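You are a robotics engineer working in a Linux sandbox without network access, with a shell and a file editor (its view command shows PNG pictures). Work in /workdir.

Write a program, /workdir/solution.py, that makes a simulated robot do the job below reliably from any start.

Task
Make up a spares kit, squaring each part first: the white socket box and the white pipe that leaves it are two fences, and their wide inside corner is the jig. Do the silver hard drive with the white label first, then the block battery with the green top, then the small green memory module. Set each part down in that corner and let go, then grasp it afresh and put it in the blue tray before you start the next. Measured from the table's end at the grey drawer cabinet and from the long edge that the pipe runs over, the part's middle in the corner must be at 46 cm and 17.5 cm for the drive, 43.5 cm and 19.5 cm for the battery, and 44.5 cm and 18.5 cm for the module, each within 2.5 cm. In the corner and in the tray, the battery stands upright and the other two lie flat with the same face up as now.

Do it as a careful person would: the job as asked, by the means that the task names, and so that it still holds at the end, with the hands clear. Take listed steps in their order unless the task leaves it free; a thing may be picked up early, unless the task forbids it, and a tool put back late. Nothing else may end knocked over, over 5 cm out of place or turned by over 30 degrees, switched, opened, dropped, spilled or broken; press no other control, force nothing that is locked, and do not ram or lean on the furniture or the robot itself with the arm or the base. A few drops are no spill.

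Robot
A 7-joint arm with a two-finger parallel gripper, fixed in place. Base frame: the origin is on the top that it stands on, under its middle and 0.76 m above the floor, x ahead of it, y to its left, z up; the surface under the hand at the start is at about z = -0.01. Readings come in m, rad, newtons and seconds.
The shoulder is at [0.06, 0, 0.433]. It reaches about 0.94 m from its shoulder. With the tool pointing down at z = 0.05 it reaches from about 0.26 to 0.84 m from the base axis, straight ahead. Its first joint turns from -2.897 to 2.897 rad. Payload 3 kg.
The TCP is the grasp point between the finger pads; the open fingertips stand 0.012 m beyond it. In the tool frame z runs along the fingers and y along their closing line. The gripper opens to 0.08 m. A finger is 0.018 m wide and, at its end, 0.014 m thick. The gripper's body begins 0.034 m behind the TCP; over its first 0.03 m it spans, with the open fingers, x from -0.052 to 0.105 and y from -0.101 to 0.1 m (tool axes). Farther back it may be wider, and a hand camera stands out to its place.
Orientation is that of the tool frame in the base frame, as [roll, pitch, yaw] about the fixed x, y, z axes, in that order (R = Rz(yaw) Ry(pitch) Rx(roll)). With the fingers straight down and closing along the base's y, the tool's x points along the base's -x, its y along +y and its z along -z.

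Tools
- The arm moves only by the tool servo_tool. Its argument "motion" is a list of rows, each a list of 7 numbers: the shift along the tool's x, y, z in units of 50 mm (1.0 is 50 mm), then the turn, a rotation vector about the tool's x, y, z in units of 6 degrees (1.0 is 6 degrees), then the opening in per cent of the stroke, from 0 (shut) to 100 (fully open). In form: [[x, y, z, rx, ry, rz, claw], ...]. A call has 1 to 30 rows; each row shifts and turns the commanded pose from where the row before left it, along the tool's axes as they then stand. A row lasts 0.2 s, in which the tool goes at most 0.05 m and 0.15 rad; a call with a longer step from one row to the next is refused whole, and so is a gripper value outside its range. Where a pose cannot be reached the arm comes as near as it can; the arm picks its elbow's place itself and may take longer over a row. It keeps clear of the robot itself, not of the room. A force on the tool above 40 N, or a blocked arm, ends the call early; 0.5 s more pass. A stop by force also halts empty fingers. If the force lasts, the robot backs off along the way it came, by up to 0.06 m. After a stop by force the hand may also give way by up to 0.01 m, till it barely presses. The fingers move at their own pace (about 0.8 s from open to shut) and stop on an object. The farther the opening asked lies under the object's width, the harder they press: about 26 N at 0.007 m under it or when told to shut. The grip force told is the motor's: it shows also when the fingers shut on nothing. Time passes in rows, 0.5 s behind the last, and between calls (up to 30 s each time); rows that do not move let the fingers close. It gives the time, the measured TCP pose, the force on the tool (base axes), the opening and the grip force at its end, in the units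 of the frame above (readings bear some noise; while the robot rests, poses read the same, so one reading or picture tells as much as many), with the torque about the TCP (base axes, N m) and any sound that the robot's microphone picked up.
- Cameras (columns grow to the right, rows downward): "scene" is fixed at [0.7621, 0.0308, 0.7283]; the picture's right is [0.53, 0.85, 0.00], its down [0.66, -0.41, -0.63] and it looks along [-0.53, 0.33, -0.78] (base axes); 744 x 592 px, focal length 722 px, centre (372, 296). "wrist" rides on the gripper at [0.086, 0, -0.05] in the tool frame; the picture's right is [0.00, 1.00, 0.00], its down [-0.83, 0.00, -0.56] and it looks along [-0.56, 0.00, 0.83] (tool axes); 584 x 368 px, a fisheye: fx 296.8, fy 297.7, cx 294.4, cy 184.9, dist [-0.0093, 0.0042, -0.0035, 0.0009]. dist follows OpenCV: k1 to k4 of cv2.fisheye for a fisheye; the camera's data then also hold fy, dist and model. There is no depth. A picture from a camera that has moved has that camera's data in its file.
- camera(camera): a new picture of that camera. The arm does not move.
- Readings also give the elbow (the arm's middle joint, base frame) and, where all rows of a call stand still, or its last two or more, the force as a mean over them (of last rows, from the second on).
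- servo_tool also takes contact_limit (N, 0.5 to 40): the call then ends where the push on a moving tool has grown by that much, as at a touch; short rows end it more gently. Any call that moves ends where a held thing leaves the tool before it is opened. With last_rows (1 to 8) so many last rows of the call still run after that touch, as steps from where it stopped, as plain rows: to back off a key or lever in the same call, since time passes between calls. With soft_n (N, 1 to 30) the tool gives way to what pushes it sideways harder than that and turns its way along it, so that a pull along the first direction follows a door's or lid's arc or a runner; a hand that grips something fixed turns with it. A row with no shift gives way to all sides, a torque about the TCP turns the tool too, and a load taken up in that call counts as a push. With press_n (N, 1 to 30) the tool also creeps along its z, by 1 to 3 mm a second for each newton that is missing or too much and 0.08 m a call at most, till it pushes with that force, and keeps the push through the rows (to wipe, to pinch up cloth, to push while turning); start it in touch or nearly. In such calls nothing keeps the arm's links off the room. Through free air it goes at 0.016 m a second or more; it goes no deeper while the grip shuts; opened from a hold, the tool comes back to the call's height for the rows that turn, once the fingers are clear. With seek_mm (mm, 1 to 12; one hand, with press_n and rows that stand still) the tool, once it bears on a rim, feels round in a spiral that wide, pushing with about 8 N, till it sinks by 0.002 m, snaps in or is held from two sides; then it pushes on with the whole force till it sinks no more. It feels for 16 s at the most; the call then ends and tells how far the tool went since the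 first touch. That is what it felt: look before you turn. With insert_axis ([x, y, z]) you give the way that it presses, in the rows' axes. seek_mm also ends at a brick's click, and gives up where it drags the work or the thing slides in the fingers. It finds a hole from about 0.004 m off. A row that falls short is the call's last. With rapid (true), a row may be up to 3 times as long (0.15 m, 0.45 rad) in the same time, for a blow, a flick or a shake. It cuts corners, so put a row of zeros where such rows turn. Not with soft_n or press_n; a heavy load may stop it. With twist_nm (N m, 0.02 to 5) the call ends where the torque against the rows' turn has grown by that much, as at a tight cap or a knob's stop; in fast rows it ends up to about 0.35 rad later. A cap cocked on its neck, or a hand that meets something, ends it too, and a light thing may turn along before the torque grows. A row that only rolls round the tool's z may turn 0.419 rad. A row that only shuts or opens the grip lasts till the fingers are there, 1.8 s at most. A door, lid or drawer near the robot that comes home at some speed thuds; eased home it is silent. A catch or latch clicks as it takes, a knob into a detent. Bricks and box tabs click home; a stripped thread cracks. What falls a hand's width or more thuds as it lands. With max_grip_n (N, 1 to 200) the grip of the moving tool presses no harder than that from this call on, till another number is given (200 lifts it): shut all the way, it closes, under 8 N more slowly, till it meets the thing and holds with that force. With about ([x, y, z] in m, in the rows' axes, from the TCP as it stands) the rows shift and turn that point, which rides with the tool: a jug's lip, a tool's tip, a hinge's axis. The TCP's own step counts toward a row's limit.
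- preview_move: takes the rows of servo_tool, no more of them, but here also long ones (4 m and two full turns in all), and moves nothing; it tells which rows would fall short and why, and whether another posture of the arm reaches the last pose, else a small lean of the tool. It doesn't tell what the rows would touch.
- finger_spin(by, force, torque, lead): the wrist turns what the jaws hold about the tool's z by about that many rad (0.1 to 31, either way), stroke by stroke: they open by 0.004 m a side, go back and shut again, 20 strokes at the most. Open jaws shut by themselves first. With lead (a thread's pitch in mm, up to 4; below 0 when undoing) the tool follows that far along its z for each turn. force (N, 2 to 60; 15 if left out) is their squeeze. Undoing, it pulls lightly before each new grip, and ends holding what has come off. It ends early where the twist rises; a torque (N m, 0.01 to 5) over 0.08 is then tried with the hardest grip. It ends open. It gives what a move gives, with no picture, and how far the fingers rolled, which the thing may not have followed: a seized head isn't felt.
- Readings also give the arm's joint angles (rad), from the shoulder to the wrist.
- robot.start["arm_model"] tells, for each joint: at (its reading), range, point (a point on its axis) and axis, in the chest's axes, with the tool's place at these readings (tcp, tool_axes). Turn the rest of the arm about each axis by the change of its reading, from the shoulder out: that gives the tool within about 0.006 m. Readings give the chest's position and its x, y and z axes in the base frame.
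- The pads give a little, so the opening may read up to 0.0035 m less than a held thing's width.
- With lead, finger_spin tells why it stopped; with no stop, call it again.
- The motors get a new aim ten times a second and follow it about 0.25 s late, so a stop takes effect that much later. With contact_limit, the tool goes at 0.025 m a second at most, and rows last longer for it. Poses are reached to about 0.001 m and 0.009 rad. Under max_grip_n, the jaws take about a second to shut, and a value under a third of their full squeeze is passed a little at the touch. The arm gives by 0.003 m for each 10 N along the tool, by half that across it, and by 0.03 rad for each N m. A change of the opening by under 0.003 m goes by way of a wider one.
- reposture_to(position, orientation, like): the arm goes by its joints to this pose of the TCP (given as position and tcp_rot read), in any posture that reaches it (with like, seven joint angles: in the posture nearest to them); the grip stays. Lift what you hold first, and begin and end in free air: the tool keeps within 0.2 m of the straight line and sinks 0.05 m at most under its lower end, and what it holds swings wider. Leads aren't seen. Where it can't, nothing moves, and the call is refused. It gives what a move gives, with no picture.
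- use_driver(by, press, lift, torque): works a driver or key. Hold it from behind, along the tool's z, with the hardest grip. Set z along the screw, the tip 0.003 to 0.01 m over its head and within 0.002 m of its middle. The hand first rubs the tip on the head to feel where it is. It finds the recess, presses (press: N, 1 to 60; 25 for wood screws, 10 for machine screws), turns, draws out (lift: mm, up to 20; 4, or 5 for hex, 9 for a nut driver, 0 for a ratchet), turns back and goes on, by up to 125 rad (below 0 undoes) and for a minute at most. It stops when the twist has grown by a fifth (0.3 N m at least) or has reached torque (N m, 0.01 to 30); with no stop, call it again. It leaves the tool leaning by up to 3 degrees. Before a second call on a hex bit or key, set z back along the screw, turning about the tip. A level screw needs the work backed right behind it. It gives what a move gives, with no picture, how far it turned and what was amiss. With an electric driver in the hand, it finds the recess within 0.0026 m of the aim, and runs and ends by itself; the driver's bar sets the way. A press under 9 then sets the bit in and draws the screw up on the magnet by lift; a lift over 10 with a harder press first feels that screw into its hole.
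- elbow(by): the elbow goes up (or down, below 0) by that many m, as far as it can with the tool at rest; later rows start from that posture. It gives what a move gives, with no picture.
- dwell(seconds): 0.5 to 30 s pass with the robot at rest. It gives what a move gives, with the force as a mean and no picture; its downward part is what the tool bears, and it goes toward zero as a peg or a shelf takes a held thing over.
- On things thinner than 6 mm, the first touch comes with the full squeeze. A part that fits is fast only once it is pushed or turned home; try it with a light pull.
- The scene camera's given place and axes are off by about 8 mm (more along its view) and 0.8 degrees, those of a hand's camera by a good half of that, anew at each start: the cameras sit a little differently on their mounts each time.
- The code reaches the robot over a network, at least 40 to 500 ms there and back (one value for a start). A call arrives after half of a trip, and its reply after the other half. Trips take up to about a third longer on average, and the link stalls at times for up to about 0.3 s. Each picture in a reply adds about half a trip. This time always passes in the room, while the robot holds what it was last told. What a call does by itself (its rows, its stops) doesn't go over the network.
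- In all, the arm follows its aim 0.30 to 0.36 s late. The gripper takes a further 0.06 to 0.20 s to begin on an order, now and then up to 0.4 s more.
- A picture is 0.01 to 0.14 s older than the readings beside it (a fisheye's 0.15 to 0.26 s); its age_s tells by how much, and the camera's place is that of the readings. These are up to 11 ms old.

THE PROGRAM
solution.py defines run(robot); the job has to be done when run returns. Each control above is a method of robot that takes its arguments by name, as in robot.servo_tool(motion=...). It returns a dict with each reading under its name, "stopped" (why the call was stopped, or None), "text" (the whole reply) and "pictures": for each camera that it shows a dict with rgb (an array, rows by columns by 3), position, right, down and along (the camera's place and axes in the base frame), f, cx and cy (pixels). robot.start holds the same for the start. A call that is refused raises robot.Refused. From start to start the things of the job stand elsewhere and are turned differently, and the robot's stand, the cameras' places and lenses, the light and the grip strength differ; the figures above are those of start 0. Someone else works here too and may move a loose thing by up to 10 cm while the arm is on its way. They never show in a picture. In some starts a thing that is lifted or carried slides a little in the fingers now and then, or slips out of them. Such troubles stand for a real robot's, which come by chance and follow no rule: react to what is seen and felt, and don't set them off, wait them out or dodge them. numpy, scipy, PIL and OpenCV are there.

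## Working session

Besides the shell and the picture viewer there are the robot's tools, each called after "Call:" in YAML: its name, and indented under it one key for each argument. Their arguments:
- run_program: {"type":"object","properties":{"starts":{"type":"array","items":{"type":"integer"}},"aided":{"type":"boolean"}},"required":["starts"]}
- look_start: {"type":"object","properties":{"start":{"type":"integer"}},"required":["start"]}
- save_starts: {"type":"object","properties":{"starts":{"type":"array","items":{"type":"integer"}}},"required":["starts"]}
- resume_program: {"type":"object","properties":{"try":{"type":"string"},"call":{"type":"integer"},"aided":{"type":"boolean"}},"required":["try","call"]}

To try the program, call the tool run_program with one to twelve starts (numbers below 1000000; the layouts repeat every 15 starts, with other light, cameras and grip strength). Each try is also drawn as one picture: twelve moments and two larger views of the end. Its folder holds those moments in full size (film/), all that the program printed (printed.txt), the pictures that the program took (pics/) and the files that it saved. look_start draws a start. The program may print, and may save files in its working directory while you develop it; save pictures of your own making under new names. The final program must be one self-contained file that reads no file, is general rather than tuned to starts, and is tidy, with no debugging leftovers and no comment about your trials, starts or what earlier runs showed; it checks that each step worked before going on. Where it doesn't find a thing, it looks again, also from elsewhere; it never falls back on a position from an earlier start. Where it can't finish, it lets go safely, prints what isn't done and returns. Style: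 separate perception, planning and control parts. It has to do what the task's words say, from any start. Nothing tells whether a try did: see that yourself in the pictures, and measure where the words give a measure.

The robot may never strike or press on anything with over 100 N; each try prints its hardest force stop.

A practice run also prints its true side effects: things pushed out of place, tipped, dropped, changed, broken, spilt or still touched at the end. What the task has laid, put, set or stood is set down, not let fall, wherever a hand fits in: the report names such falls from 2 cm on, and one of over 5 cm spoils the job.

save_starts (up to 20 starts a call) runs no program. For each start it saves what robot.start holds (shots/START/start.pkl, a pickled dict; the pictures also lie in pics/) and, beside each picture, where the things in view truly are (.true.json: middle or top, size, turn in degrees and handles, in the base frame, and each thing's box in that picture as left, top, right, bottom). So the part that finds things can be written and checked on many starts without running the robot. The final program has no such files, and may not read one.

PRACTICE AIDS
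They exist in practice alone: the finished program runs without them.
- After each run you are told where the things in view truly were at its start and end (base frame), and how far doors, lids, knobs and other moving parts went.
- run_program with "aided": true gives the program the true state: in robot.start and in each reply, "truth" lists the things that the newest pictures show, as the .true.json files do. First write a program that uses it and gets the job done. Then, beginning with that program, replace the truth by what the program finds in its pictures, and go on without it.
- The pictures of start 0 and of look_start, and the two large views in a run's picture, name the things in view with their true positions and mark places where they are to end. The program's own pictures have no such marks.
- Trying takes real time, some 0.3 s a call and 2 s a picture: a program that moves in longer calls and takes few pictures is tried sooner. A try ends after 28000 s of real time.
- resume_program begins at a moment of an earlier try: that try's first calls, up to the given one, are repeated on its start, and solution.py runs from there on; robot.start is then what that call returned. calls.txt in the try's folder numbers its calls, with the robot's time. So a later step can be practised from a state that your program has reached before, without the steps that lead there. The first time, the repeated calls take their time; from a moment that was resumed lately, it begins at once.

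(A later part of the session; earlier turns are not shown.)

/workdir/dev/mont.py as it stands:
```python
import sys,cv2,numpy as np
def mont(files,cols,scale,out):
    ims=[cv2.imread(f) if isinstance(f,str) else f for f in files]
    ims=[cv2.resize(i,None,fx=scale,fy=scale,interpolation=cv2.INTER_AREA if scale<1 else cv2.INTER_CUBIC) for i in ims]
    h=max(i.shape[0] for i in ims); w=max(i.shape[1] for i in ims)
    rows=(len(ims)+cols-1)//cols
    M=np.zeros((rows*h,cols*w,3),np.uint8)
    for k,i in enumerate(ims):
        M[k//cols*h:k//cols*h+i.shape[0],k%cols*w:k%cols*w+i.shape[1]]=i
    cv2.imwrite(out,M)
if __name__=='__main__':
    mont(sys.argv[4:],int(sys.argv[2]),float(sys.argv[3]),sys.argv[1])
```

```bash
cd /workdir && cat src/b_perception.py
```

```text
# ======================================================================================
# Perception
# ======================================================================================

EDGE_CONTRAST = 9       # least colour step, in grey levels over two pixels, at an outline
EDGE_INSET = 0.35       # pixels by which blur draws an outline in
CLEAR_SIGHT = 0.5       # share of its outline that a thing must show to count as seen
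LEAST_MERIT = 0.18
WIDE_REACHES = (14, 8, 5, 3, 2)     # pixels within which edges are sought, pass by pass
SEARCH_RADIUS = 0.45
CLUTTER_HEIGHT = 0.04   # up to here, things without a model are mapped
FIELD_CELL = 0.004
FIELD = grid((-0.06, 0.2, 0), 0.56, FIELD_CELL)     # the mapped area, in the jig's frame


def colour_layers(rgb):
    """Soft colour classes (0 to 1), and per class a signal that drops at its outline."""
    r, g, b = cv2.split(cv2.GaussianBlur(np.asarray(rgb, np.float32), (0, 0), 0.7))
    most, least = np.maximum(np.maximum(r, g), b), np.minimum(np.minimum(r, g), b)
    level = most + 12
    green = (ramp((g - r) / level, -0.04, 0.03) * ramp((g - b) / level, 0.04, 0.11)
             * ramp(r, 225, 195))
    blue = ramp((b - r) / level, 0.12, 0.25) * ramp((b - g) / level, -0.02, 0.06)
    pale = ramp((r - g) / level, 0.25, 0.12) * (1 - green) * (1 - blue) * ramp(most, 30, 55)
    sheen = 0.54 + 0.44 * ramp(r, 150, 240)
    cloth = (g < sheen * r) & (b < g + 4) & (g - b < 62) & (r - b > 28)
    cloth &= r > 0.85 * cv2.morphologyEx(r, cv2.MORPH_CLOSE, np.ones((9, 9)))   # not a cable
    return {"green": green, "blue": blue, "pale": pale, "cloth": cloth.astype(np.float32),
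            "green edge": g - np.maximum(r, b), "blue edge": b - r, "pale edge": least - most}


class View:
    """A picture with its camera. `mount` corrects the camera's given pose."""

    def __init__(self, picture, mount=np.eye(4), in_the_way=()):
        axes = np.column_stack([picture["right"], picture["down"], picture["along"]])
        self.given = frame(picture["position"])
        self.given[:3, :3] = Rotation.from_matrix(axes).as_matrix()
        self.pose = self.given @ mount
        self.focal = np.array([picture["f"], picture.get("fy", picture["f"])])
        self.centre = np.array([picture["cx"], picture["cy"]])
        self.fisheye = picture["dist"] if picture.get("model") == "fisheye" else None
        self.layers = colour_layers(picture["rgb"])
        self.hidden = self.cover(in_the_way, 24)
        if self.fisheye is not None:
            rows, columns = np.indices(self.hidden.shape)
            radius = np.hypot(columns - self.centre[0], rows - self.centre[1])
            self.hidden |= (radius > self.focal[0]) | (rows > 0.9 * len(rows))

    def project(self, points):
        local = (points - place_of(self.pose)) @ self.pose[:3, :3]
        if self.fisheye is None:
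            scale = 1 / np.maximum(local[..., 2], 1e-6)
        else:
            off_axis = np.hypot(local[..., 0], local[..., 1]) + 1e-12
            angle = np.arctan2(off_axis, local[..., 2])
            scale = angle * np.polyval([*self.fisheye[::-1], 1], angle ** 2) / off_axis
        return local[..., :2] * scale[..., None] * self.focal + self.centre

    def cover(self, solids, margin):
        """Mask of the pixels on the solids or within `margin` pixels of them."""
        mask = np.zeros(self.layers["pale"].shape, np.uint8)
        for solid in solids:
            rim = np.linspace(*solid[self.silhouette(solid)], 10, axis=1).reshape(-1, 3)
            polygon = [np.round(self.project(rim)).astype(np.int32)]
            cv2.fillPoly(mask, polygon, 1)
            cv2.polylines(mask, polygon, True, 1, 2 * margin)
        return mask > 0

    def silhouette(self, solid):
        """Vertex numbers (from, to) of the edges that bound a convex solid below the camera."""
        rays = solid - place_of(self.pose)
        flat = rays[:, :2] / np.maximum(-rays[:, 2:], 1e-3)
        ring = cv2.convexHull(flat.astype(np.float32), returnPoints=False)[:, 0]
        return np.array([ring, np.roll(ring, -1)])

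    def read(self, layer, pixels):
        """Values of a layer at these pixels; NaN where the picture shows nothing of use."""
        where = np.moveaxis(pixels[..., ::-1], -1, 0)
        hidden = map_coordinates(self.hidden, where, order=0, cval=1)
        return np.where(hidden, np.nan, map_coordinates(layer, where, order=1))


def consensus(views, colour, points):
    """How far the views agree that these points are of a colour class (or "not" of it)."""
    name = colour.removeprefix("not ")
    votes = np.array([view.read(view.layers[name], view.project(points)) for view in views])
    if name != colour:
        votes = 1 - votes
    return (np.nansum(votes, 0) + 0.05) / (np.isfinite(votes).sum(0) + 0.15)


def likeness(views, sighting):
    """How well the colours on and round a sighting suit its form, from 0 to 1."""
    return np.prod([consensus(views, colour, apply(sighting.pose, points)).mean()
                    for colour, points in sighting.form.patches])


def search(views, form, centre, radius, count=3):
    """The likeliest rough sightings of a form that rests level, at the height of `centre`."""
    cell = np.clip(form.size[1] / 12, 0.002, 0.006)
    ground = grid(centre, radius, cell)
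    extent = max(np.linalg.norm(points[:, :2], axis=1).max() for _, points in form.patches)
    half = int(extent / cell) + 1
    bins = (np.arange(-half, half + 2) - 0.5) * cell
    yaws = np.arange(0, 360, 3) * DEG if form is JIG else np.arange(0, 180, 10) * DEG
    scores = np.ones((len(yaws), *ground.shape[:2]), np.float32)
    for colour, points in form.patches:
        layer = consensus(views, colour, ground + points[0, 2] * UP).astype(np.float32)
        for score, turned in zip(scores, apply(frame(yaw=yaws), points)):
            kernel = np.histogram2d(turned[:, 0], turned[:, 1], bins)[0] / len(points)
            score *= cv2.filter2D(layer, -1, kernel)
    best, found = scores.max(0), []
    least = max(0.04, 0.35 * best.max())
    while len(found) < count and best.max() > least:
        i, j = np.unravel_index(best.argmax(), best.shape)
        found.append(Sighting(form, frame(ground[i, j], yaws[scores[:, i, j].argmax()])))
        best[np.linalg.norm(ground - ground[i, j], axis=-1) < 0.7 * form.size[1]] = 0
    return found


class Outline:
    """Points on a sighting's outline in one view, each paired with the nearby colour edge."""

    def __init__(self, view, sighting, reach):
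        points, along, inward = self._sample(view, sighting)
        pixels = view.project(points)
        normals = (view.project(points + 1e-3 * along) - pixels)[:, ::-1] * (1, -1)
        normals /= np.linalg.norm(normals, axis=1, keepdims=True)
        outward = pixels - view.project(points + 1e-3 * inward)
        normals *= np.sign((outward * normals).sum(1, keepdims=True))

        steps = np.arange(-reach - 1.5, reach + 1.6, 0.5)
        profile = view.read(view.layers[sighting.form.colour + " edge"],
                            pixels[:, None] + normals[:, None] * steps[:, None])
        visible = np.isfinite(profile).all(1)
        drop = np.nan_to_num(profile[:, :-4] - profile[:, 4:])
        peak = drop[:, 1:-1].argmax(1) + 1
        before, at, after = (drop[np.arange(len(peak)), peak + k] for k in (-1, 0, 1))
        offset = steps[peak + 2] + 0.25 * (before - after) / np.minimum(
            before - 2 * at + after, -1e-6)
        matched = visible & (at > EDGE_CONTRAST) & (at >= np.maximum(before, after))

        self.view, self.visible = view, visible.sum()
        self.points = apply(np.linalg.inv(sighting.pose), points[matched])
        self.normals = normals[matched]
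        self.edges = (pixels + normals * (offset[:, None] + EDGE_INSET))[matched]

    @staticmethod
    def _sample(view, sighting):
        """Points every few pixels, with the directions along the outline and into it."""
        samples = []
        for solid in sighting.solids():
            starts, ends = solid[view.silhouette(solid)]
            lengths = np.linalg.norm(view.project(starts) - view.project(ends), axis=1)
            for start, end, count in zip(starts, ends, np.minimum(lengths // 2.5, 100)):
                points = start + np.outer(np.arange(count) + 0.5, end - start) / max(count, 1)
                samples.append(np.broadcast_arrays(points, end - start, solid.mean(0) - points))
        return np.concatenate(samples, axis=1)

    def misfit(self, pose):
        """Pixels by which the outline at this pose misses each edge."""
        pixels = self.view.project(apply(pose, self.points))
        return ((pixels - self.edges) * self.normals).sum(1)


def solve(misfit, count, reach):
    """The small step in `count` unknowns that best removes a misfit, outliers aside."""
    return least_squares(lambda step: np.r_[misfit(step), 20 * step], np.zeros(count),
                         loss="cauchy", f_scale=reach / 4, x_scale=0.01, max_nfev=12).x


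def nudged(pose, x, y, yaw, z=0.0, pitch=0.0, roll=0.0):
    """A pose shifted along, and turned on the spot about, the base's axes."""
    place = place_of(pose)
    return frame(place + (x, y, z), yaw, pitch, roll) @ shifted(pose, -place)


def fit(views, sighting, free=False, reaches=(7, 3.5, 2)):
    """Lay a sighting's outline on the pictures; it keeps its height and tilt unless `free`."""
    turn = 2 / sighting.form.size[0]
    scale = np.array([1, 1, turn, 1, turn, turn][:6 if free else 3])
    for reach in reaches:
        pose = sighting.pose
        outlines = [Outline(view, sighting, reach) for view in views]

        def misfit(step):
            moved = nudged(pose, *(step * scale))
            return np.concatenate([outline.misfit(moved) for outline in outlines])

        step = solve(misfit, len(scale), reach)
        visible = max(sum(outline.visible for outline in outlines), 25)
        sighting = Sighting(sighting.form, nudged(pose, *(step * scale)),
                            (np.abs(misfit(step)) < reach / 2).sum() / visible)
    return sighting


def merit(views, sighting):
    """Outline and colours in one figure, by which sightings of any form compare."""
    return sighting.quality ** 2 * likeness(views, sighting) ** (1 / len(sighting.form.patches))


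def best_of(views, sightings):
    """The most convincing of some sightings; None if none convinces."""
    clear = [seen for seen in sightings
             if seen.quality > CLEAR_SIGHT and merit(views, seen) > LEAST_MERIT]
    return max(clear, key=lambda seen: merit(views, seen), default=None)


def lies_over(pose, thing):
    """Whether a pose's origin is within the footprint of a thing's main solid."""
    local, body = place_of(relative(thing.pose, pose))[:2], thing.form.solids[0][:, :2]
    return bool(np.all((body.min(0) < local) & (local < body.max(0))))


def bedded(sighting, tray):
    """A sighting laid level on what is under it: the tray's floor or the table."""
    floor = tray.pose[2, 3] + TRAY_FLOOR * lies_over(sighting.pose, tray)
    return replace(sighting, pose=frame((*sighting.pose[:2, 3], floor), yaw_of(sighting.pose)))


def find_resting(views, form, centre, tray):
    """A form that rests level on the table or in the tray, or None."""
    guesses = search(views, form, centre, SEARCH_RADIUS, 5)
    return best_of(views, [fit(views, bedded(guess, tray)) for guess in guesses])


def find_astray(views, part, centre, radius, tray):
    """A part that may also have tipped over, lean or lie on something else, or None."""
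    guesses = [guess for form in (part.form, *part.fallen) for height in (0, 0.012, 0.025, 0.04)
               for guess in search(views, form, (*centre[:2], tray.pose[2, 3] + height), radius)]
    seen = best_of(views, [fit(views, guess, True, WIDE_REACHES) for guess in guesses])
    if seen is None:
        return None
    level = fit(views, bedded(seen, tray))
    return level if level.quality > seen.quality - 0.12 else seen


def studs_ahead(views, lying):
    """A lying battery's sighting, turned if need be so that its x points to its studs."""
    length, width, height = lying.form.size
    end = sheet(length / 2, length / 2 + 0.002, -0.4 * width, 0.4 * width,
                np.linspace(0.1, 0.9, 9) * height, 0.002)
    poses = lying.pose @ frame(yaw=[0, np.pi])
    shine = consensus(views, "pale", apply(poses, end)).mean(1)
    return replace(lying, pose=poses[shine.argmax()])


def calibrate(views, things, mount):
    """Adjust the hand camera's mount, and the things on the table, till all views agree.

    The things keep their heights. The views are updated.
    """
    def adjust(step):
        new_mount = mount @ frame(step[:3], *step[3:6])
        for view in views:
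            view.pose = view.given @ new_mount
        return new_mount, [replace(thing, pose=nudged(thing.pose, *move))
                           for thing, move in zip(things, step[6:].reshape(-1, 3))]

    def misfit(step):
        return np.concatenate([outline.misfit(thing.pose)
                               for thing, own in zip(adjust(step)[1], outlines) for outline in own])

    unknowns = 6 + 3 * len(things)
    adjust(np.zeros(unknowns))
    for reach in (20, *WIDE_REACHES):
        outlines = [[Outline(view, thing, reach) for view in views] for thing in things]
        mount, things = adjust(solve(misfit, unknowns, reach))
    return mount, things


def on_table(points, border=0.02):
    """Whether points in the jig's frame lie over the table, short of its border."""
    measures = points[..., :2] + JIG_ON_TABLE
    return np.all((measures > border) & (measures < TABLE_SIZE - border), axis=-1)


def clutter_heights(views, jig, known):
    """Heights of unknown things over FIELD; what too few views show counts as taken.

    A point in the air is empty if some view sees the cloth or a known thing through it.
    """
    inside = on_table(FIELD)
    ground, heights = FIELD[inside], np.zeros(inside.sum())
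    backdrops = [np.maximum(view.layers["cloth"], view.cover(known, 2)) for view in views]
    for height in np.arange(0.002, CLUTTER_HEIGHT, 0.005):
        left, witnesses = np.arange(len(ground)), np.zeros(len(ground))
        for view, backdrop in zip(views, backdrops):
            points, eye = ground[left] + height * UP, place_of(relative(jig.pose, view.pose))
            behind = eye + (points - eye) * eye[2] / (eye[2] - height)
            vote = view.read(backdrop, view.project(apply(jig.pose, points)))
            witnesses[left] += np.isfinite(vote)
            left = left[np.isnan(vote) | ((vote < 0.5) & on_table(behind))]
        grounded = heights[left] > height - 0.005
        heights[left[grounded | (witnesses[left] >= 3)]] = height + 0.003
    field = np.zeros(inside.shape, np.float32)
    field[inside] = heights
    return field


@dataclass
class Scene:
    """All that is known of the table."""
    jig: Sighting
    tray: Sighting
    parts: dict         # Part: Sighting, for those that were seen
    bystanders: dict    # Form: Sighting
    clutter: np.ndarray = None

    def things(self):
        return [self.jig, self.tray, *self.parts.values(), *self.bystanders.values()]

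    def clear_clutter(self, seen):
        """Take a newly recognised thing out of the clutter."""
        local = apply(relative(seen.pose, self.jig.pose), FIELD)[..., :2]
        self.clutter[(np.abs(local) < np.divide(seen.form.size[:2], 2) + 0.015).all(-1)] = 0

    def rests_well(self, part):
        seen = self.parts.get(part)
        return seen is not None and seen.form is part.form and tilt_of(seen.pose) < 6 * DEG

    def in_jig(self, part):
        local = relative(self.jig.pose, self.parts[part].pose)
        miss = np.linalg.norm(place_of(local)[:2] + JIG_ON_TABLE - part.middle)
        square = abs(wrap(yaw_of(local), np.pi / 2)) < 5 * DEG
        return self.rests_well(part) and square and miss < MIDDLE_TOLERANCE - 0.003

    def in_tray(self, part):
        if not self.rests_well(part):
            return False
        local = relative(self.tray.pose, self.parts[part].pose)
        extent = np.abs(apply(local, part.form.solids[0])[:, :2]).max(0)
        return np.all(extent < TRAY_ROOM + 0.006) and local[2, 3] < TRAY_FLOOR + 0.003


def read_scene(views, jig, centre, bystanders):
    """The scene in some views. Earlier `bystanders` are kept unless they are seen anew."""
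    centre = np.array([*centre[:2], jig.pose[2, 3]])
    tray = best_of(views, [fit(views, guess, reaches=WIDE_REACHES)
                           for guess in search(views, TRAY, centre, SEARCH_RADIUS)])
    if tray is None:
        raise Setback("the tray is not in sight")
    parts = {part: find_resting(views, part.form, centre, tray) for part in PARTS}
    others = [find_resting(views, OTHER_BATTERY, centre, tray)]
    others += [fit(views, bottle, reaches=WIDE_REACHES)
               for bottle in search(views, BOTTLE, centre, SEARCH_RADIUS, 1)
               if likeness(views, bottle) > 0.75]
    scene = Scene(jig, tray, {part: seen for part, seen in parts.items() if seen},
                  bystanders | {seen.form: seen for seen in others if seen})
    known = [solid for thing in scene.things() for solid in thing.solids()]
    return replace(scene, clutter=clutter_heights(views, jig, [STAND, *known]))
```

```bash
cd /workdir && cat src/c_planning.py
```

```text
# ======================================================================================
# Planning
# ======================================================================================

SHOULDER = np.array([0.06, 0.0, 0.433])
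UPPER_ARM, FOREARM, ELBOW_OFFSET = 0.316, 0.384, 0.0825
WRIST_OFFSET, HAND_LENGTH = 0.088, 0.207
MID_SPIN = 45 * DEG     # the middle of the last joint's range, as a heading of the hand
STANDOFF = 0.06         # height over a grip at which the hand stops to look
PLAY = 0.01             # how much wider than a part the fingers open

# Points on the hand (tapering body, camera, flange) and under the wrist, a little too low.
HAND_BODY = np.concatenate(
    [sheet(1.3 * y * y - 0.033, 0.033 - 1.3 * y * y, y, y, 0.0315, 0.012)
     for y in np.linspace(-0.101, 0.101, 21)]
    + [sheet(-0.108, 0.052, -0.023, 0.023, 0.0315, 0.012),
       sheet(-0.05, 0.05, -0.05, 0.05, (0.1, 0.16), 0.025)])
WRIST_BODY = sheet(-0.15, 0.05, -0.06, 0.1, -0.06, 0.025)

# (margin, cost) for anything that stands within that margin.
FINGER_MARGINS = ((0.016, 0.3), (0.01, 0.7), (0.006, 2.0), (0.002, np.inf))
BODY_MARGINS = ((0.046, 0.3), (0.026, 0.7), (0.016, 2.0), (0.006, 8.0), (0.004, np.inf))


def azimuth_of(place):
    return np.arctan2(place[..., 1] - SHOULDER[1], place[..., 0] - SHOULDER[0])


def wrist_of(hand):
    """Level frame at the top of the hand, with x pointing away from the shoulder."""
    top = place_of(hand) + HAND_LENGTH * hand[..., :3, 2]
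    return frame(top, azimuth_of(top))


def side_lean(hand):
    """Angle by which the hand leans out of the arm's upright plane."""
    return np.abs(np.arcsin((wrist_of(hand)[..., :3, 1] * hand[..., :3, 2]).sum(-1).clip(-1, 1)))


def posture(hand):
    """Joint angles for a hand pose with the arm in an upright plane, and whether they do."""
    wrist = wrist_of(hand)
    local, offset = relative(wrist, hand), place_of(wrist) - SHOULDER
    lean = np.arctan2(local[..., 0, 2], local[..., 2, 2])
    spin = MID_SPIN + wrap(yaw_of(frame(pitch=-lean) @ local) - MID_SPIN)
    out = np.hypot(offset[..., 0], offset[..., 1]) - WRIST_OFFSET * np.cos(lean)
    up = offset[..., 2] + WRIST_OFFSET * np.sin(lean)
    span, slope = np.hypot(out, up), np.arctan2(out, up)

    def splay(link, other_link):
        a, b = np.hypot(link, ELBOW_OFFSET), np.hypot(other_link, ELBOW_OFFSET)
        cosine = (a * a + span * span - b * b) / (2 * a * span)
        return np.arccos(np.clip(cosine, -1, 1)) + np.arctan2(ELBOW_OFFSET, link)

    upper, fore = slope - splay(UPPER_ARM, FOREARM), slope + splay(FOREARM, UPPER_ARM)
    bend = np.pi - fore + lean
    joints = np.broadcast_arrays(yaw_of(wrist), upper, 0, fore - upper, 0, bend, -spin)
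    feasible = ((side_lean(hand) < 21 * DEG) & (0.217 < span) & (span < 0.705) & (bend > -0.5)
                & (np.abs(joints[0]) < 2.8) & (np.abs(spin - MID_SPIN) < 155 * DEG))
    return np.stack(joints, -1), feasible


def finger_points(gap):
    """Points on the downward faces of the fingers."""
    return np.concatenate([underside(solid, 0.005) for solid in finger_solids(gap)])


def underside(solid, step):
    low, high = solid.min(0), solid.max(0)
    return sheet(low[0], high[0], low[1], high[1], low[2], step)


def filling(form, step=0.005):
    """Points on the bottom and the top of a form."""
    bottom = underside(form.solids[0], step)
    return np.r_[bottom, bottom + form.size[2] * UP]


def hover(hand):
    return shifted(hand, STANDOFF * UP)


class Terrain:
    """Height map of all in a scene that the hand has to keep clear of, but for one part."""
    CELL = FIELD_CELL / 2

    def __init__(self, scene, without=None):
        self.from_base = np.linalg.inv(scene.jig.pose @ frame(FIELD[0, 0]))
        heights = cv2.resize(scene.clutter, None, fx=2, fy=2, interpolation=cv2.INTER_NEAREST)
        solids = [apply(thing.pose, solid) for thing in scene.things()
                  if thing is not scene.parts.get(without) for solid in thing.form.bulk]
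        for solid in [STAND, *solids]:
            local = apply(self.from_base, solid)
            footprint = cv2.convexHull(np.round(local[:, 1::-1] / self.CELL).astype(np.int32))
            stamp = cv2.fillConvexPoly(np.zeros_like(heights), footprint, local[:, 2].max())
            heights = np.maximum(heights, stamp)
        self.widened = {0: heights}

    def clearances(self, points, margin=0.0):
        """Heights of points over the highest thing within `margin` of each."""
        if margin not in self.widened:
            reach = int(margin / self.CELL + 0.01)
            disc = np.hypot(*np.ogrid[-reach:reach + 1, -reach:reach + 1]) < reach + 0.5
            self.widened[margin] = cv2.dilate(self.widened[0], disc.astype(np.uint8))
        heights, local = self.widened[margin], apply(self.from_base, points)
        cells = np.clip((local[..., :2] / self.CELL + 0.5).astype(int), 0, len(heights) - 1)
        return local[..., 2] - heights[cells[..., 0], cells[..., 1]]

    def lack(self, poses, shape, margin, headroom):
        """For each pose of a shape, how far it has to rise to have that headroom."""
        return np.maximum(headroom - self.clearances(apply(poses, shape), margin).min(-1), 0)

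    def crowding(self, poses, shape, margins=FINGER_MARGINS):
        """For each pose of a shape, a cost for how near things stand; infinite at a touch."""
        costs, near = np.zeros(len(poses)), np.arange(len(poses))
        for margin, cost in margins:
            clearances = self.clearances(apply(poses[near], shape), margin)
            near = near[clearances.min(1) < -0.001]
            costs[near] = cost
        return costs

    def hindrance(self, hands, gap):
        """For each hand pose, a cost for coming down to it; infinite if that cannot be."""
        joints, feasible = posture(hands)
        costs = np.where(feasible & posture(hover(hands))[1],
                         0.04 * (joints[:, 6] + MID_SPIN) ** 2 + 10 * side_lean(hands), np.inf)
        for poses, shape, margins in ((hands, finger_points(gap), FINGER_MARGINS),
                                      (hands, HAND_BODY, BODY_MARGINS),
                                      (wrist_of(hands), WRIST_BODY, BODY_MARGINS)):
            left = np.isfinite(costs)
            costs[left] += self.crowding(poses[left], shape, margins)
        return costs


@dataclass
class Grip:
    hand: np.ndarray    # where the hand takes hold
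    held: np.ndarray    # the part's pose in the hand's frame, once the pads have squared it
    width: float
    opening: float
    bite: float         # how far the fingertips reach down the part's sides
    cost: float


def grips_on(seen):
    """Ways to take a part by two opposite sides, with the closing line level."""
    length, width, height = seen.form.size
    bites = np.unique(np.clip(np.r_[height + 0.008, height * np.array([1, 0.75, 0.55, 0.4])],
                              0.002, 0.033))
    for quarter, offset, pitch, bite in itertools.product(
            range(4), (0, 0.12, -0.12, 0.24, -0.24, 0.34, -0.34),
            np.array([0, -8, 8, -20, 20]) * DEG, bites):
        along, across = (width, length) if quarter % 2 else (length, width)
        if across + PLAY > STROKE + 0.001:
            continue
        seat = frame(yaw=quarter * np.pi / 2) @ frame((offset * along, 0, height))
        pose = seen.pose @ seat
        heading, slope = np.arctan2(pose[1, 0], pose[0, 0]), -np.arcsin(pose[2, 0])
        tip = FINGERTIP * np.cos(pitch) + 0.009 * abs(np.sin(pitch))
        sag = abs(pose[2, 1]) * across / 2
        hand = frame(place_of(pose) + (tip - bite - sag) * UP, heading, pitch)
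        held = relative(hand, frame(place_of(pose), heading, slope) @ np.linalg.inv(seat))
        cost = (6 * abs(offset) + 10 * offset ** 2 + abs(pitch) * (10 + 0.03 / bite)
                + 60 * (across - width) + (bite < bites[-1])
                + 10 * max(0, 1 - bite / min(height, bites[-1])))
        yield Grip(hand, held, across, across + PLAY, bite, cost)


def rated_grips(terrain, seen):
    """The grips on a part, the best first, with what stands round it counted in."""
    grips = list(grips_on(seen))
    for opening in {grip.opening for grip in grips}:
        alike = [grip for grip in grips if grip.opening == opening]
        costs = terrain.hindrance(np.array([grip.hand for grip in alike]), opening)
        for grip, cost in zip(alike, costs):
            grip.cost += cost
    return sorted(grips, key=lambda grip: grip.cost)


def plan_transfer(terrain, seen, places, costs):
    """The best grip on a part together with the best of the places for it."""
    costs = costs + terrain.crowding(places, filling(seen.form))
    places, costs = places[np.isfinite(costs)], costs[np.isfinite(costs)]
    best, least = None, np.inf
    for grip in rated_grips(terrain, seen):
        hopeful = np.flatnonzero(grip.cost + costs < least)
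        if not len(hopeful):
            break
        hands = places[hopeful] @ np.linalg.inv(grip.held)
        totals = grip.cost + costs[hopeful] + terrain.hindrance(hands, grip.opening)
        if totals.min() < least:
            best, least = (grip, places[hopeful[totals.argmin()]]), totals.min()
    if best is None:
        raise Setback("there is no room for the hand at the part or at its place")
    return best


def arrangements(spots, yaws):
    """Poses at every spot with every heading."""
    return frame(spots[:, None], yaws).reshape(-1, 4, 4)


def departure(form, poses, slots):
    """A cost for how far poses of a form are from their slots, in place and in heading."""
    turn = np.abs(np.sin(yaw_of(poses) - yaw_of(slots)))
    return 120 * (distance(poses, slots) + (form.size[0] - form.size[1]) * turn)


def jig_places(scene, part):
    """Poses square to the fences and close to the part's given middle, with their costs."""
    middle = np.r_[part.middle - JIG_ON_TABLE, 0]
    local = arrangements(middle + sheet(-0.018, 0.018, -0.018, 0.018, 0, 0.002),
                         np.arange(4) * np.pi / 2)
    local = local[distance(local, frame(middle)) < 0.7 * MIDDLE_TOLERANCE]
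    along_pipe = frame(place_of(local), np.pi / 2)      # then both long sides can be gripped
    return scene.jig.pose @ local, (6 * (distance(local, frame(middle)) / MIDDLE_TOLERANCE) ** 2
                                    + 2 * departure(part.form, local, along_pipe))


def tray_slot(scene, part):
    """The part's slot in the packing that best suits the hand and what is in the tray."""
    mirrored = np.concatenate([PACKINGS * (x, y, 1) for x in (1, -1) for y in (1, -1)])
    slots = scene.tray.pose @ frame(mirrored * (1, 1, 0) + TRAY_FLOOR * UP, mirrored[..., 2])
    terrain, costs = Terrain(scene, part), np.zeros(len(slots))
    for other, own in zip(PARTS, slots.swapaxes(0, 1)):
        if scene.in_tray(other):
            costs += 10 * departure(other.form, scene.parts[other].pose, own)
        else:
            costs += [min(rated_grips(terrain, Sighting(other.form, slot))[0].cost, 30)
                      for slot in own]
    return slots[costs.argmin(), PARTS.index(part)]


def tray_places(scene, part):
    """Poses on the tray's floor; those near the part's slot cost least."""
    local = arrangements(sheet(-0.08, 0.08, -0.052, 0.052, TRAY_FLOOR, 0.004),
                         np.arange(4) * np.pi / 2)
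    extent = np.abs(apply(local, part.form.solids[0])[..., :2]).max(1)
    places = scene.tray.pose @ local[(extent < TRAY_ROOM).all(1)]
    return places, departure(part.form, places, tray_slot(scene, part))


def spare_places(scene, part):
    """Poses on the free table at which a leaning or fallen part rests as it should.

    At a higher cost, a fallen one may also lie there, turned so that it is easy to stand up.
    """
    seen, spots = scene.parts[part], FIELD[::6, ::6]
    length, _, height = seen.form.size
    spots = apply(scene.jig.pose, spots[on_table(spots, 0.08)])
    spots = spots[Terrain(scene, part).clearances(spots, 0.03 + length / 2) > -0.001]
    places = arrangements(spots, np.arange(36) * 10 * DEG)
    costs = 10 * distance(places, seen.pose)
    if seen.form is part.form:
        return places, costs
    upright = places @ frame((height / 2, 0, length / 2), pitch=-np.pi / 2)
    astray = np.abs(wrap(yaw_of(places) + np.pi - azimuth_of(place_of(places))))
    return np.r_[upright, places], np.r_[costs, costs + 15 + 10 * astray]


def touch_pose(scene):
    """A hand pose on a free piece of the table in the jig's corner."""
    hands = scene.jig.pose @ frame(sheet(0.08, 0.18, -0.09, -0.17, FINGERTIP, 0.02), np.pi / 2)
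    return hands[Terrain(scene).hindrance(hands, STROKE).argmin()]


def lookouts(centre, height, turn=0.0):
    """Hand poses from which the camera sees a place on the table from all sides."""
    yaws = azimuth_of(centre) + turn + np.array([-80, -15, 50, 115, 180]) * DEG
    hands = frame(centre + height * UP, yaws) @ frame((0.085 - 0.5 * height, 0, 0))
    for hand in hands:
        outward = wrist_of(hand)[:3, 0]
        options = shifted(hand, np.outer(sorted(np.arange(-0.2, 0.2, 0.02), key=abs), outward))
        yield from options[posture(options)[1]][:1]


def coordinates(hand):
    """x, y, z, heading and pitch; the heading is wound as the last joint can follow it."""
    middle = yaw_of(wrist_of(hand)) + MID_SPIN
    return np.r_[place_of(hand), middle + wrap(yaw_of(hand) - middle), -np.arcsin(hand[2, 0])]


def hand_at(where):
    return frame(where[..., :3], where[..., 3], where[..., 4])


def effort(a, b):
    """Length of the move between two sets of coordinates, its turns included."""
    return np.linalg.norm((b - a) * (1, 1, 0.6, 0.05, 0.3), axis=-1)


def plan_route(terrain, start, goal, load, headroom, hop):
    """Waypoints from over `start` to over `goal`, low and round tall things where that pays.

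    `load` holds points on the fingers and on what they carry, in the hand's frame. Waypoints
    are at most `hop` apart, so that a move by the joints stays close to the line.
    """
    a, b = coordinates(start), coordinates(goal)
    vias = np.array([a + (b - a) * (0.5, 0.5, rise, turn, rise) + (dx, dy, 0, 0, 0)
                     for dx, dy, _ in sheet(-0.16, 0.16, -0.16, 0.16, 0, 0.04)
                     for rise in (0, 0.5, 1) for turn in (0, 0.5, 1)])
    lengths = effort(a, vias) + effort(vias, b)
    best, least = None, np.inf
    for rank, index in enumerate(lengths.argsort()):
        if lengths[index] >= least:
            break
        corners = [a, vias[index], b] if rank else [a, b]
        knots = np.concatenate([[a]] + [np.linspace(p, q, int(effort(p, q) / hop) + 2)[1:]
                                        for p, q in zip(corners, corners[1:])])
        hands = hand_at(np.linspace(knots[:-1], knots[1:], 7, axis=1))
        wrists = wrist_of(hands)
        needed = np.max([terrain.lack(hands, load, 0.006, headroom),
                         terrain.lack(hands, HAND_BODY, 0.006, 0.01),
                         terrain.lack(wrists, WRIST_BODY, 0.006, 0.01)], axis=(0, 2))
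        wanted = np.sum([terrain.lack(hands, load.mean(0)[None], 0.026, headroom) * 4,
                         terrain.lack(hands, load, 0.016, headroom),
                         terrain.lack(hands, HAND_BODY, 0.016, 0),
                         terrain.lack(hands, HAND_BODY, 0.046, 0),
                         terrain.lack(wrists, WRIST_BODY, 0.026, 0)], axis=0).mean(1)
        lift = np.maximum(np.r_[needed, 0], np.r_[0, needed])
        cost = effort(knots[:-1], knots[1:]) @ (1 + 20 * (needed + wanted)) + 10 * lift.max()
        knots[:, 2] += lift
        if cost < least and posture(hand_at(knots[1:]))[1].all():
            best, least = hand_at(knots), cost
    if best is None:
        raise Setback("the arm finds no way there")
    return best
```

```bash
cd /workdir && cat src/d_control.py src/e_job.py dev/debug.py; cat dev/lib.py
```

```text
# ======================================================================================
# Control
# ======================================================================================

ROW_SHIFT, ROW_TURN, MOST_ROWS = 0.05, 6 * DEG, 30      # units and limit of servo_tool


class Arm:
    """The robot's controls in terms of the hand's frame."""

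    def __init__(self, robot):
        self.robot = robot
        self.mount = np.eye(4)      # correction of the hand camera's given pose
        self.pause()
        self.opening = self.gap

    def _note(self, reply):
        """Keep a reply's readings; returns why the call ended early, if it did."""
        roll, pitch, yaw = reply["tcp_rot"]
        self.pose = frame(reply["position"], yaw, pitch, roll) @ HAND_TO_TOOL
        self.gap = reply["finger_gap"]
        return reply["stopped"]

    def _servo(self, steps, **guard):
        claw = np.clip(100 * self.opening / STROKE, 0, 100)
        rows = np.c_[steps, np.full(len(steps), claw)].tolist()
        for first in range(0, len(rows), MOST_ROWS):
            stop = self._note(self.robot.servo_tool(motion=rows[first:first + MOST_ROWS], **guard))
            if stop:
                return stop
        return None

    def _steps(self, goal, stride):
        """Rows, without the opening, that lead straight to a hand pose."""
        move = relative(self.pose @ HAND_TO_TOOL, goal @ HAND_TO_TOOL)
        turn = Rotation.from_matrix(move[:3, :3]).as_rotvec()
        count = int(max(distance(self.pose, goal) / stride, np.linalg.norm(turn) / 0.1)) + 1
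        shifts = Rotation.from_rotvec(np.outer(np.arange(count), -turn / count)).apply(place_of(move))
        return np.c_[shifts / ROW_SHIFT, np.tile(turn / ROW_TURN, (count, 1))] / count

    def pause(self):
        self._note(self.robot.dwell(seconds=0.5))

    def set_opening(self, opening):
        self.opening = opening
        self._servo(np.zeros((3, 6)))

    def glide(self, goal, stride=0.015):
        """Go in a straight line."""
        if stop := self._servo(self._steps(goal, stride)):
            raise Setback(stop)

    def feel(self, goal, stride=0.001, force=3):
        """Creep towards a pose; returns whether a touch ended the move."""
        return bool(self._servo(self._steps(goal, stride), contact_limit=force))

    def move(self, goal):
        """Go by the joints, which keeps the arm upright; straight if that will do or has to."""
        shift = np.linalg.norm((goal - self.pose)[:2, 3])
        if shift < 0.004 and np.abs(goal - self.pose)[:3, :3].max() < 0.05:
            self.glide(goal)
            return
        angles = Rotation.from_matrix((goal @ HAND_TO_TOOL)[:3, :3]).as_euler("xyz")
        try:
            reply = self.robot.reposture_to(position=place_of(goal).tolist(),
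                                            orientation=angles.tolist(),
                                            like=posture(goal)[0].tolist())
        except self.robot.Refused:
            self.glide(goal)
            return
        if stop := self._note(reply):
            raise Setback(stop)

    def look(self, held=()):
        """A view from the hand camera, blind to the fingers and to the solids they hold."""
        self.pause()
        picture = self.robot.camera(camera="wrist")["pictures"]["wrist"]
        return View(picture, self.mount,
                    [apply(self.pose, solid) for solid in (*finger_solids(self.gap), *held)])

    def overview(self):
        return View(self.robot.camera(camera="scene")["pictures"]["scene"])


# ======================================================================================
# The job
# ======================================================================================

SURVEY_HEIGHT = 0.31        # over the table, and over all that stands on it
MOST_ROUNDS = 24


class KitJob:
    """Works in rounds: survey the table, then do what the first unfinished part needs."""

    def __init__(self, robot):
        self.arm = Arm(robot)
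        self.scene = None
        self.packed = set()         # parts that were squared and then put in the tray
        self.taken_from = None      # hand pose at which the part in the fingers was taken
        self.setbacks = 0           # since a part was last packed

    def unfinished(self):
        return [part for part in PARTS if not (part in self.packed and self.scene.in_tray(part))]

    def work(self):
        """One round. Returns whether its survey showed the kit complete."""
        if self.scene is None:
            self.get_bearings()
        views = self.survey()
        if not self.unfinished():
            return True
        part = self.unfinished()[0]
        if part not in self.scene.parts or self.scene.parts[part].quality < 0.7:
            self.inspect(part, views)
        if not self.scene.rests_well(part):
            self.transfer(part, spare_places)
        elif part in self.unfinished():
            self.square_and_pack(part)
        return False

    def square_and_pack(self, part):
        self.packed.discard(part)
        self.transfer(part, jig_places)
        self.confirm(part)
        if not self.scene.in_jig(part):
            raise Setback(f"the {part.name} does not sit square in the corner")
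        self.transfer(part, tray_places)
        self.packed.add(part)
        self.setbacks = 0

    # ---- Looking ----

    def look_from(self, hands):
        views = []
        for hand in hands:
            self.travel(hand)
            views.append(self.arm.look())
        return views

    def find_workplace(self):
        """A rough place between jig and tray, by the fixed camera or by a sweep of the hand's."""
        if self.setbacks % 2 == 0:
            views = [self.arm.overview()]
        else:
            yaws = azimuth_of(place_of(self.arm.pose)) + np.array([-50, -25, 0, 25, 50]) * DEG
            views = self.look_from(frame(SHOULDER, yaws) @ frame((0.45, 0, 0)))
        found = [guess for form in (JIG, TRAY)
                 for guess in search(views, form, SHOULDER * (1, 1, 0), 0.95, 1)]
        if not found:
            raise Setback("neither the jig nor the tray is in sight")
        return np.mean([place_of(guess.pose) for guess in found], axis=0)

    def get_bearings(self):
        """Find the jig, feel the table's height and calibrate the hand camera."""
        arm = self.arm
        arm.glide(frame((*arm.pose[:2, 3], SURVEY_HEIGHT + 0.03), yaw_of(arm.pose)))
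        centre = self.find_workplace()
        views = self.look_from(lookouts(centre, SURVEY_HEIGHT))
        things = [guess for form in (JIG, TRAY)
                  for guess in search(views, form, centre, SEARCH_RADIUS, 1)]
        if len(things) < 2:
            raise Setback("the jig or the tray is not in sight")
        mount, (jig, _) = calibrate(views, things, np.eye(4))
        if fit(views, jig).quality < CLEAR_SIGHT:
            raise Setback("the jig is not in clear sight")
        scene = read_scene(views, jig, centre, {})

        # So far the table was taken to be at z = 0, and the mount has made up for that.
        spot = shifted(touch_pose(scene), (views[0].given - views[0].pose)[2, 3] * UP)
        views += self.look_from(shifted(spot, np.outer([SURVEY_HEIGHT - 0.02, 0.17, 0.09], UP)))
        blocked = arm.feel(shifted(spot, 0.02 * UP), stride=0.004)
        if blocked or not arm.feel(shifted(spot, -0.025 * UP)):
            raise Setback("the table is not felt where it was seen")
        rise = (arm.pose[2, 3] - FINGERTIP) * UP
        arm.glide(hover(arm.pose))
        things = [replace(thing, pose=shifted(thing.pose, rise))
                  for thing in (scene.jig, scene.tray, *scene.parts.values())]
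        mount = relative(views[0].given, shifted(views[0].given @ mount, rise))
        arm.mount, (jig, *_) = calibrate(views, things, mount)
        self.scene = read_scene(views, jig, centre, {})

    def survey(self):
        """Read the scene afresh; each setback changes where it is viewed from."""
        scene = self.scene
        centre = np.mean([place_of(thing.pose) for thing in scene.things()], axis=0)
        focus = (centre, place_of(scene.jig.pose), place_of(scene.tray.pose))[self.setbacks // 2 % 3]
        turn = (0, 15 * DEG, -20 * DEG)[self.setbacks % 3]
        views = self.look_from(lookouts(focus, SURVEY_HEIGHT, turn))
        self.scene = read_scene(views, scene.jig, centre, scene.bystanders)
        return views

    def inspect(self, part, views):
        """Take a closer look at a part that the survey did not show resting as it should."""
        scene = self.scene
        centre = (place_of(scene.jig.pose) + place_of(scene.tray.pose)) / 2
        seen = find_astray(views, part, centre, SEARCH_RADIUS, scene.tray)
        if seen is not None:
            place = place_of(seen.pose)
            views = self.look_from(lookouts(place, 0.14))
            seen = find_astray(views, part, place, 0.12, scene.tray)
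        if seen is None:
            raise Setback(f"the {part.name} is not in sight")
        scene.parts[part] = seen if seen.form is part.form else studs_ahead(views, seen)
        scene.clear_clutter(seen)

    def confirm(self, part):
        """Check from where the hand hovers that a part is where it is thought to be."""
        views = [self.arm.look()]
        seen = fit(views, self.scene.parts[part], reaches=WIDE_REACHES)
        if merit(views, seen) < 0.12:
            raise Setback(f"the {part.name} is not where it was")
        self.scene.parts[part] = seen
        return seen

    # ---- Moving ----

    def travel(self, goal):
        """Take the empty hand to a pose. Till the scene is known, that is over all things."""
        if self.scene is not None:
            fingers = finger_points(self.arm.opening)
            self.follow(plan_route(Terrain(self.scene), self.arm.pose, goal, fingers, 0.02, 0.16))
        self.follow([goal])

    def follow(self, route):
        for waypoint in route:
            if np.abs(waypoint - self.arm.pose).max() > 0.002:
                self.arm.move(waypoint)

    def transfer(self, part, places):
        """Pick a part up, set it down at the best of some places and let go."""
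        terrain, seen = Terrain(self.scene, part), self.scene.parts[part]
        grip, place = plan_transfer(terrain, seen, *places(self.scene, part))
        goal = place @ np.linalg.inv(grip.held)
        load = np.r_[finger_points(grip.width), apply(grip.held, filling(seen.form, 0.008))]
        self.travel(hover(grip.hand))
        hand = self.confirm(part).pose @ relative(seen.pose, grip.hand)
        self.pick_up(hand, grip)
        self.follow(plan_route(terrain, self.arm.pose, goal, load, 0.012 + 0.6 * grip.bite, 0.08))
        if lies_over(place, self.scene.tray):
            self.confirm_tray([apply(grip.held, solid) for solid in seen.form.solids])
        self.set_down(goal, grip)
        self.scene.parts[part] = replace(seen, pose=place)

    def confirm_tray(self, held):
        tray = fit([self.arm.look(held)], self.scene.tray, reaches=WIDE_REACHES)
        if tray.quality < 0.3 or distance(tray.pose, self.scene.tray.pose) > 0.007:
            raise Setback("the tray is not where it was")

    def pick_up(self, hand, grip):
        arm = self.arm
        arm.opening = grip.opening
        arm.glide(hover(hand))
        blocked = arm.feel(shifted(hand, (grip.bite + 0.008) * UP), stride=0.004)
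        if not blocked:
            arm.feel(shifted(hand, -0.003 * UP))
        if arm.pose[2, 3] > hand[2, 3] + max(0.003, grip.bite / 2):
            raise Setback("the fingers met something on the way down")
        arm.set_opening(0)
        if abs(arm.gap - grip.width) > 0.005:
            arm.set_opening(grip.opening)
            raise Setback("the fingers did not close on the part")
        self.taken_from = arm.pose

    def set_down(self, goal, grip):
        """Lower the part till it is felt to rest, which is early if it slid in the fingers."""
        arm = self.arm
        leeway = 0.004 + grip.bite
        touched = (arm.pose[2, 3] > goal[2, 3] + leeway + 0.008
                   and arm.feel(shifted(goal, (leeway + 0.004) * UP), stride=0.003))
        touched = touched or arm.feel(shifted(goal, -0.008 * UP))
        if arm.gap < grip.width - 0.005:
            raise Setback("the part slipped out of the fingers")
        if not touched or arm.pose[2, 3] > goal[2, 3] + leeway:
            raise Setback("the part does not come to rest at its place")
        self.release()

    def release(self):
        arm = self.arm
        arm.set_opening(min(arm.gap + PLAY, STROKE))
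        self.taken_from = None
        arm.glide(hover(arm.pose), stride=0.01)
        arm.set_opening(STROKE)

    def free_the_hand(self):
        """After a setback: put back what is still held, then lift the hand and open it."""
        arm, home = self.arm, self.taken_from
        if home is None or arm.gap < 0.005:
            self.taken_from = None
            arm.feel(hover(arm.pose), stride=0.005, force=20)
            arm.set_opening(STROKE)
            return
        load = sheet(-0.06, 0.06, -0.05, 0.05, -0.04, 0.008)
        try:
            self.follow(plan_route(Terrain(self.scene), arm.pose, home, load, 0.005, 0.08))
        finally:
            arm.feel(shifted(arm.pose, (home[2, 3] - 0.005 - arm.pose[2, 3]) * UP))
            self.release()


def run(robot):
    job = KitJob(robot)
    for _ in range(MOST_ROUNDS):
        try:
            if job.work():
                print("The kit is complete: all three parts were squared and are in the tray.")
                return
        except (Setback, robot.Refused) as setback:
            print(f"Setback: {setback}")
            job.setbacks += 1
            with contextlib.suppress(Setback, robot.Refused):
                job.free_the_hand()
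    print("Not done:", ", ".join(part.name for part in job.unfinished()) or "the final check")


# ---------------- dev logging (not part of the final program) ----------------
import pickle as _pk, traceback as _tb
np.set_printoptions(precision=4, suppress=True, linewidth=200)
_L, _V, _S = [], [], {"t": 0, "truth": []}
_N = {DRIVE: "spare hard drive", MODULE: "spare memory module", TRAY: "blue parts tray", BATTERY: "block battery", OTHER_BATTERY: "block battery", LYING_BATTERIES[0]: "block battery", LYING_BATTERIES[1]: "block battery", BOTTLE: "flux cleaner bottle", JIG: "jig"}
def _log(*a): _L.append(f"[{_S['t']:.0f} c{_S.get('n',0)}] " + " ".join(map(str, a)))
def _true(s):
    c = [t for t in _S["truth"] if t["name"] == _N[s.form] and "centre" in t]
    return min(c, key=lambda t: np.linalg.norm(t["centre"][:2] - s.pose[:2, 3]), default=None)
def _d(s):
    if s is None: return "None"
    t = _true(s); e = ""
    if t: e = f" err {((s.pose[:2,3]-t['centre'][:2])*1000).round(1)} {wrap(yaw_of(s.pose)/DEG-t['yaw']-90*(s.form is MODULE),180):.0f}d tilt {t['tilt']}"
    return f"{_N[s.form].split()[-1]}{s.form.size[2]*1000:.0f} {place_of(s.pose).round(3)} y{yaw_of(s.pose)/DEG:.0f} t{tilt_of(s.pose)/DEG:.0f} q{s.quality:.2f}{e}"
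class _R:
    def __init__(s, r): s.r = r; s.Refused = r.Refused
    def __getattr__(s, n):
        def f(**k):
            _S["n"] = _S.get("n", 0) + 1
            try: d = getattr(s.r, n)(**k)
            except s.Refused as e: _log("REFUSED", n, np.round(k.get("position", 0), 3), np.round(k.get("like", 0), 2), e); raise
            if n == "camera":
                tr = d.get("truth") or []; tr = tr["things"] if isinstance(tr, dict) else tr
                names = {t["name"] for t in tr}; _S["truth"] = tr + [t for t in _S["truth"] if t["name"] not in names or (t["name"] == "block battery" and sum(x["name"] == "block battery" for x in tr) < 2)][:60]
                a = _S["job"].arm; _V.append(dict(cam=k["camera"], pic=d["pictures"][k["camera"]], truth=tr, pose=a.pose, gap=a.gap, mount=a.mount, t=_S["t"]))
            else:
                _S["t"] = d["time"]
                _log("   .", n, len(k.get("motion", [])), k.get("contact_limit", ""), d["position"], "F", d["wrist_force"], "gap", d["finger_gap"], "q", np.round(d["joint angles"], 2), (d["stopped"] or "")[:60])
                for l in d["text"].split("\n"):
                    if "sound" in l or "heard" in l: _log("SOUND", l)
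                if d["stopped"] and "as was asked" not in d["stopped"]: _log("STOP", d["stopped"])
            return d
        return f
def _wrap(owner, name, after):
    g = owner if isinstance(owner, dict) else None; old = g[name] if g else getattr(owner, name)
    def new(*a, **k):
        try: r = old(*a, **k)
        except Setback as e: _log("SETBACK in", name, e); raise
        after(r, *a, **k); return r
    g.__setitem__(name, new) if g else setattr(owner, name, new)
def _scene(r, views, *a):
    _S.setdefault("scenes", []).append(dict(n=len(_V), jig=r.jig.pose, tray=r.tray.pose, clutter=r.clutter.copy(), parts={PARTS.index(p): s.pose for p, s in r.parts.items()}, by={f is BOTTLE: s.pose for f, s in r.bystanders.items()}))
    _log(f"SCENE pic{len(_V)}", *["\n        " + _d(s) + f" m{merit(views, s):.2f}" for s in r.things()])
def _plan(r, T, seen, *a):
    g, pl = r; _log(f"PLAN w{g.width} b{g.bite:.3f} off{g.held[0,3]*1000:.0f} p{tilt_of(g.hand)/DEG:.0f} c{g.cost:.1f} ->", place_of(pl), f"tilt {tilt_of(pl @ np.linalg.inv(g.held))/DEG:.0f}")
def _fit(r, views, s, *a, **k):
    if len(views) == 1: _log(f"LOOK pic{len(_V)-1}", _d(r), f"m{merit(views, r):.2f} moved {distance(r.pose, s.pose)*1000:.1f}")
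def _injig(r, sc, part):
    t = _true(sc.parts[part]); uv = lambda p: (place_of(relative(sc.jig.pose, p))[:2] + JIG_ON_TABLE - part.middle) * 1000
    _log("INJIG", part.name, r, uv(sc.parts[part].pose).round(), t and uv(frame(t["centre"])).round())
_G = globals()
_wrap(_G, "read_scene", _scene); _wrap(_G, "plan_transfer", _plan); _wrap(_G, "fit", _fit); _wrap(Scene, "in_jig", _injig)
_wrap(_G, "plan_route", lambda r, *a: _log("   . route", (r[:, 2, 3] * 1000).round()))
_wrap(_G, "find_astray", lambda r, *a: _log(f"ASTRAY pic{len(_V)}", _d(r)))
_wrap(_G, "calibrate", lambda r, *a: _log("CAL", (place_of(r[0]) * 1000).round(1), (Rotation.from_matrix(r[0][:3, :3]).as_rotvec() * 1000).round(1), r[1][0].pose[2, 3].round(4)))
_wrap(KitJob, "__init__", lambda r, job, *a: _S.__setitem__("job", job)); _wrap(KitJob, "work", lambda *a: None)
_run = run
def run(robot):
    global MOST_ROUNDS
    MOST_ROUNDS = 10
    try: _run(_R(robot))
    finally:
        open("log.txt", "w").write("\n".join(_L) + "\n"); _pk.dump(dict(views=_V, scenes=_S.get("scenes")), open("views.pkl", "wb"))
import glob,pickle,time,sys,numpy as np
np.set_printoptions(precision=4,suppress=True,linewidth=200)
open('dev/sol.py','w').write(''.join(open(f).read() for f in sorted(glob.glob('src/*.py'))))
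from sol import *
from mont import mont
NAMES={'spare hard drive':DRIVE,'spare memory module':MODULE,'blue parts tray':TRAY}
def truths(ds):
    tr={}
    ty=([t['yaw'] for d in ds for t in d['truth'] if t['name'] in('orange work table','insulating tape')]+[0])[0]
    for d in ds:
        for t in d['truth']:
            if 'centre' not in t: continue
            n=t['name']
            if n=='block battery' and abs(wrap(t['yaw']-ty+15,360))<1.1: n='blue'
            tr[n]=t
    return tr
def err(s,t,off=0):
    if s is None: return 'NONE'
    if t is None: return '?'
    e=(place_of(s.pose)[:2]-t['centre'][:2])*1000
    return f"{np.hypot(*e):.1f}mm/{np.degrees(wrap(yaw_of(s.pose)-np.radians(t['yaw']+off),np.pi)):.0f}d q{s.quality:.2f}"
def mkview(d,mount=np.eye(4)):
    H=frame(d['p']); H[:3,:3]=d['R']; H=H@HAND_TO_TOOL
    return View(d['pic'],mount,[apply(H,s) for s in finger_solids(d['gap'])]) if d['cam']=='wrist' else View(d['pic'])
def draw(rgb,v,sightings,k=1):
    im=cv2.resize(np.ascontiguousarray(rgb[:,:,::-1]),None,fx=k,fy=k)
    for s in sightings:
        if s is None: continue
        for p in v.project(Outline._sample(v,s)[0]): cv2.circle(im,tuple(np.round((p+.5)*k-.5).astype(int).tolist()),0 if k<2 else 1,(0,255,255),-1)
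    return im
def load(run):
    D=pickle.load(open(glob.glob(f'runs/{run}/views.pkl')[0],'rb')); return D['views'],D['scenes']
def view(d,mount=None):
    return View(d['pic'],d['mount'] if mount is None else mount,[apply(d['pose'],s) for s in finger_solids(d['gap'])])
```

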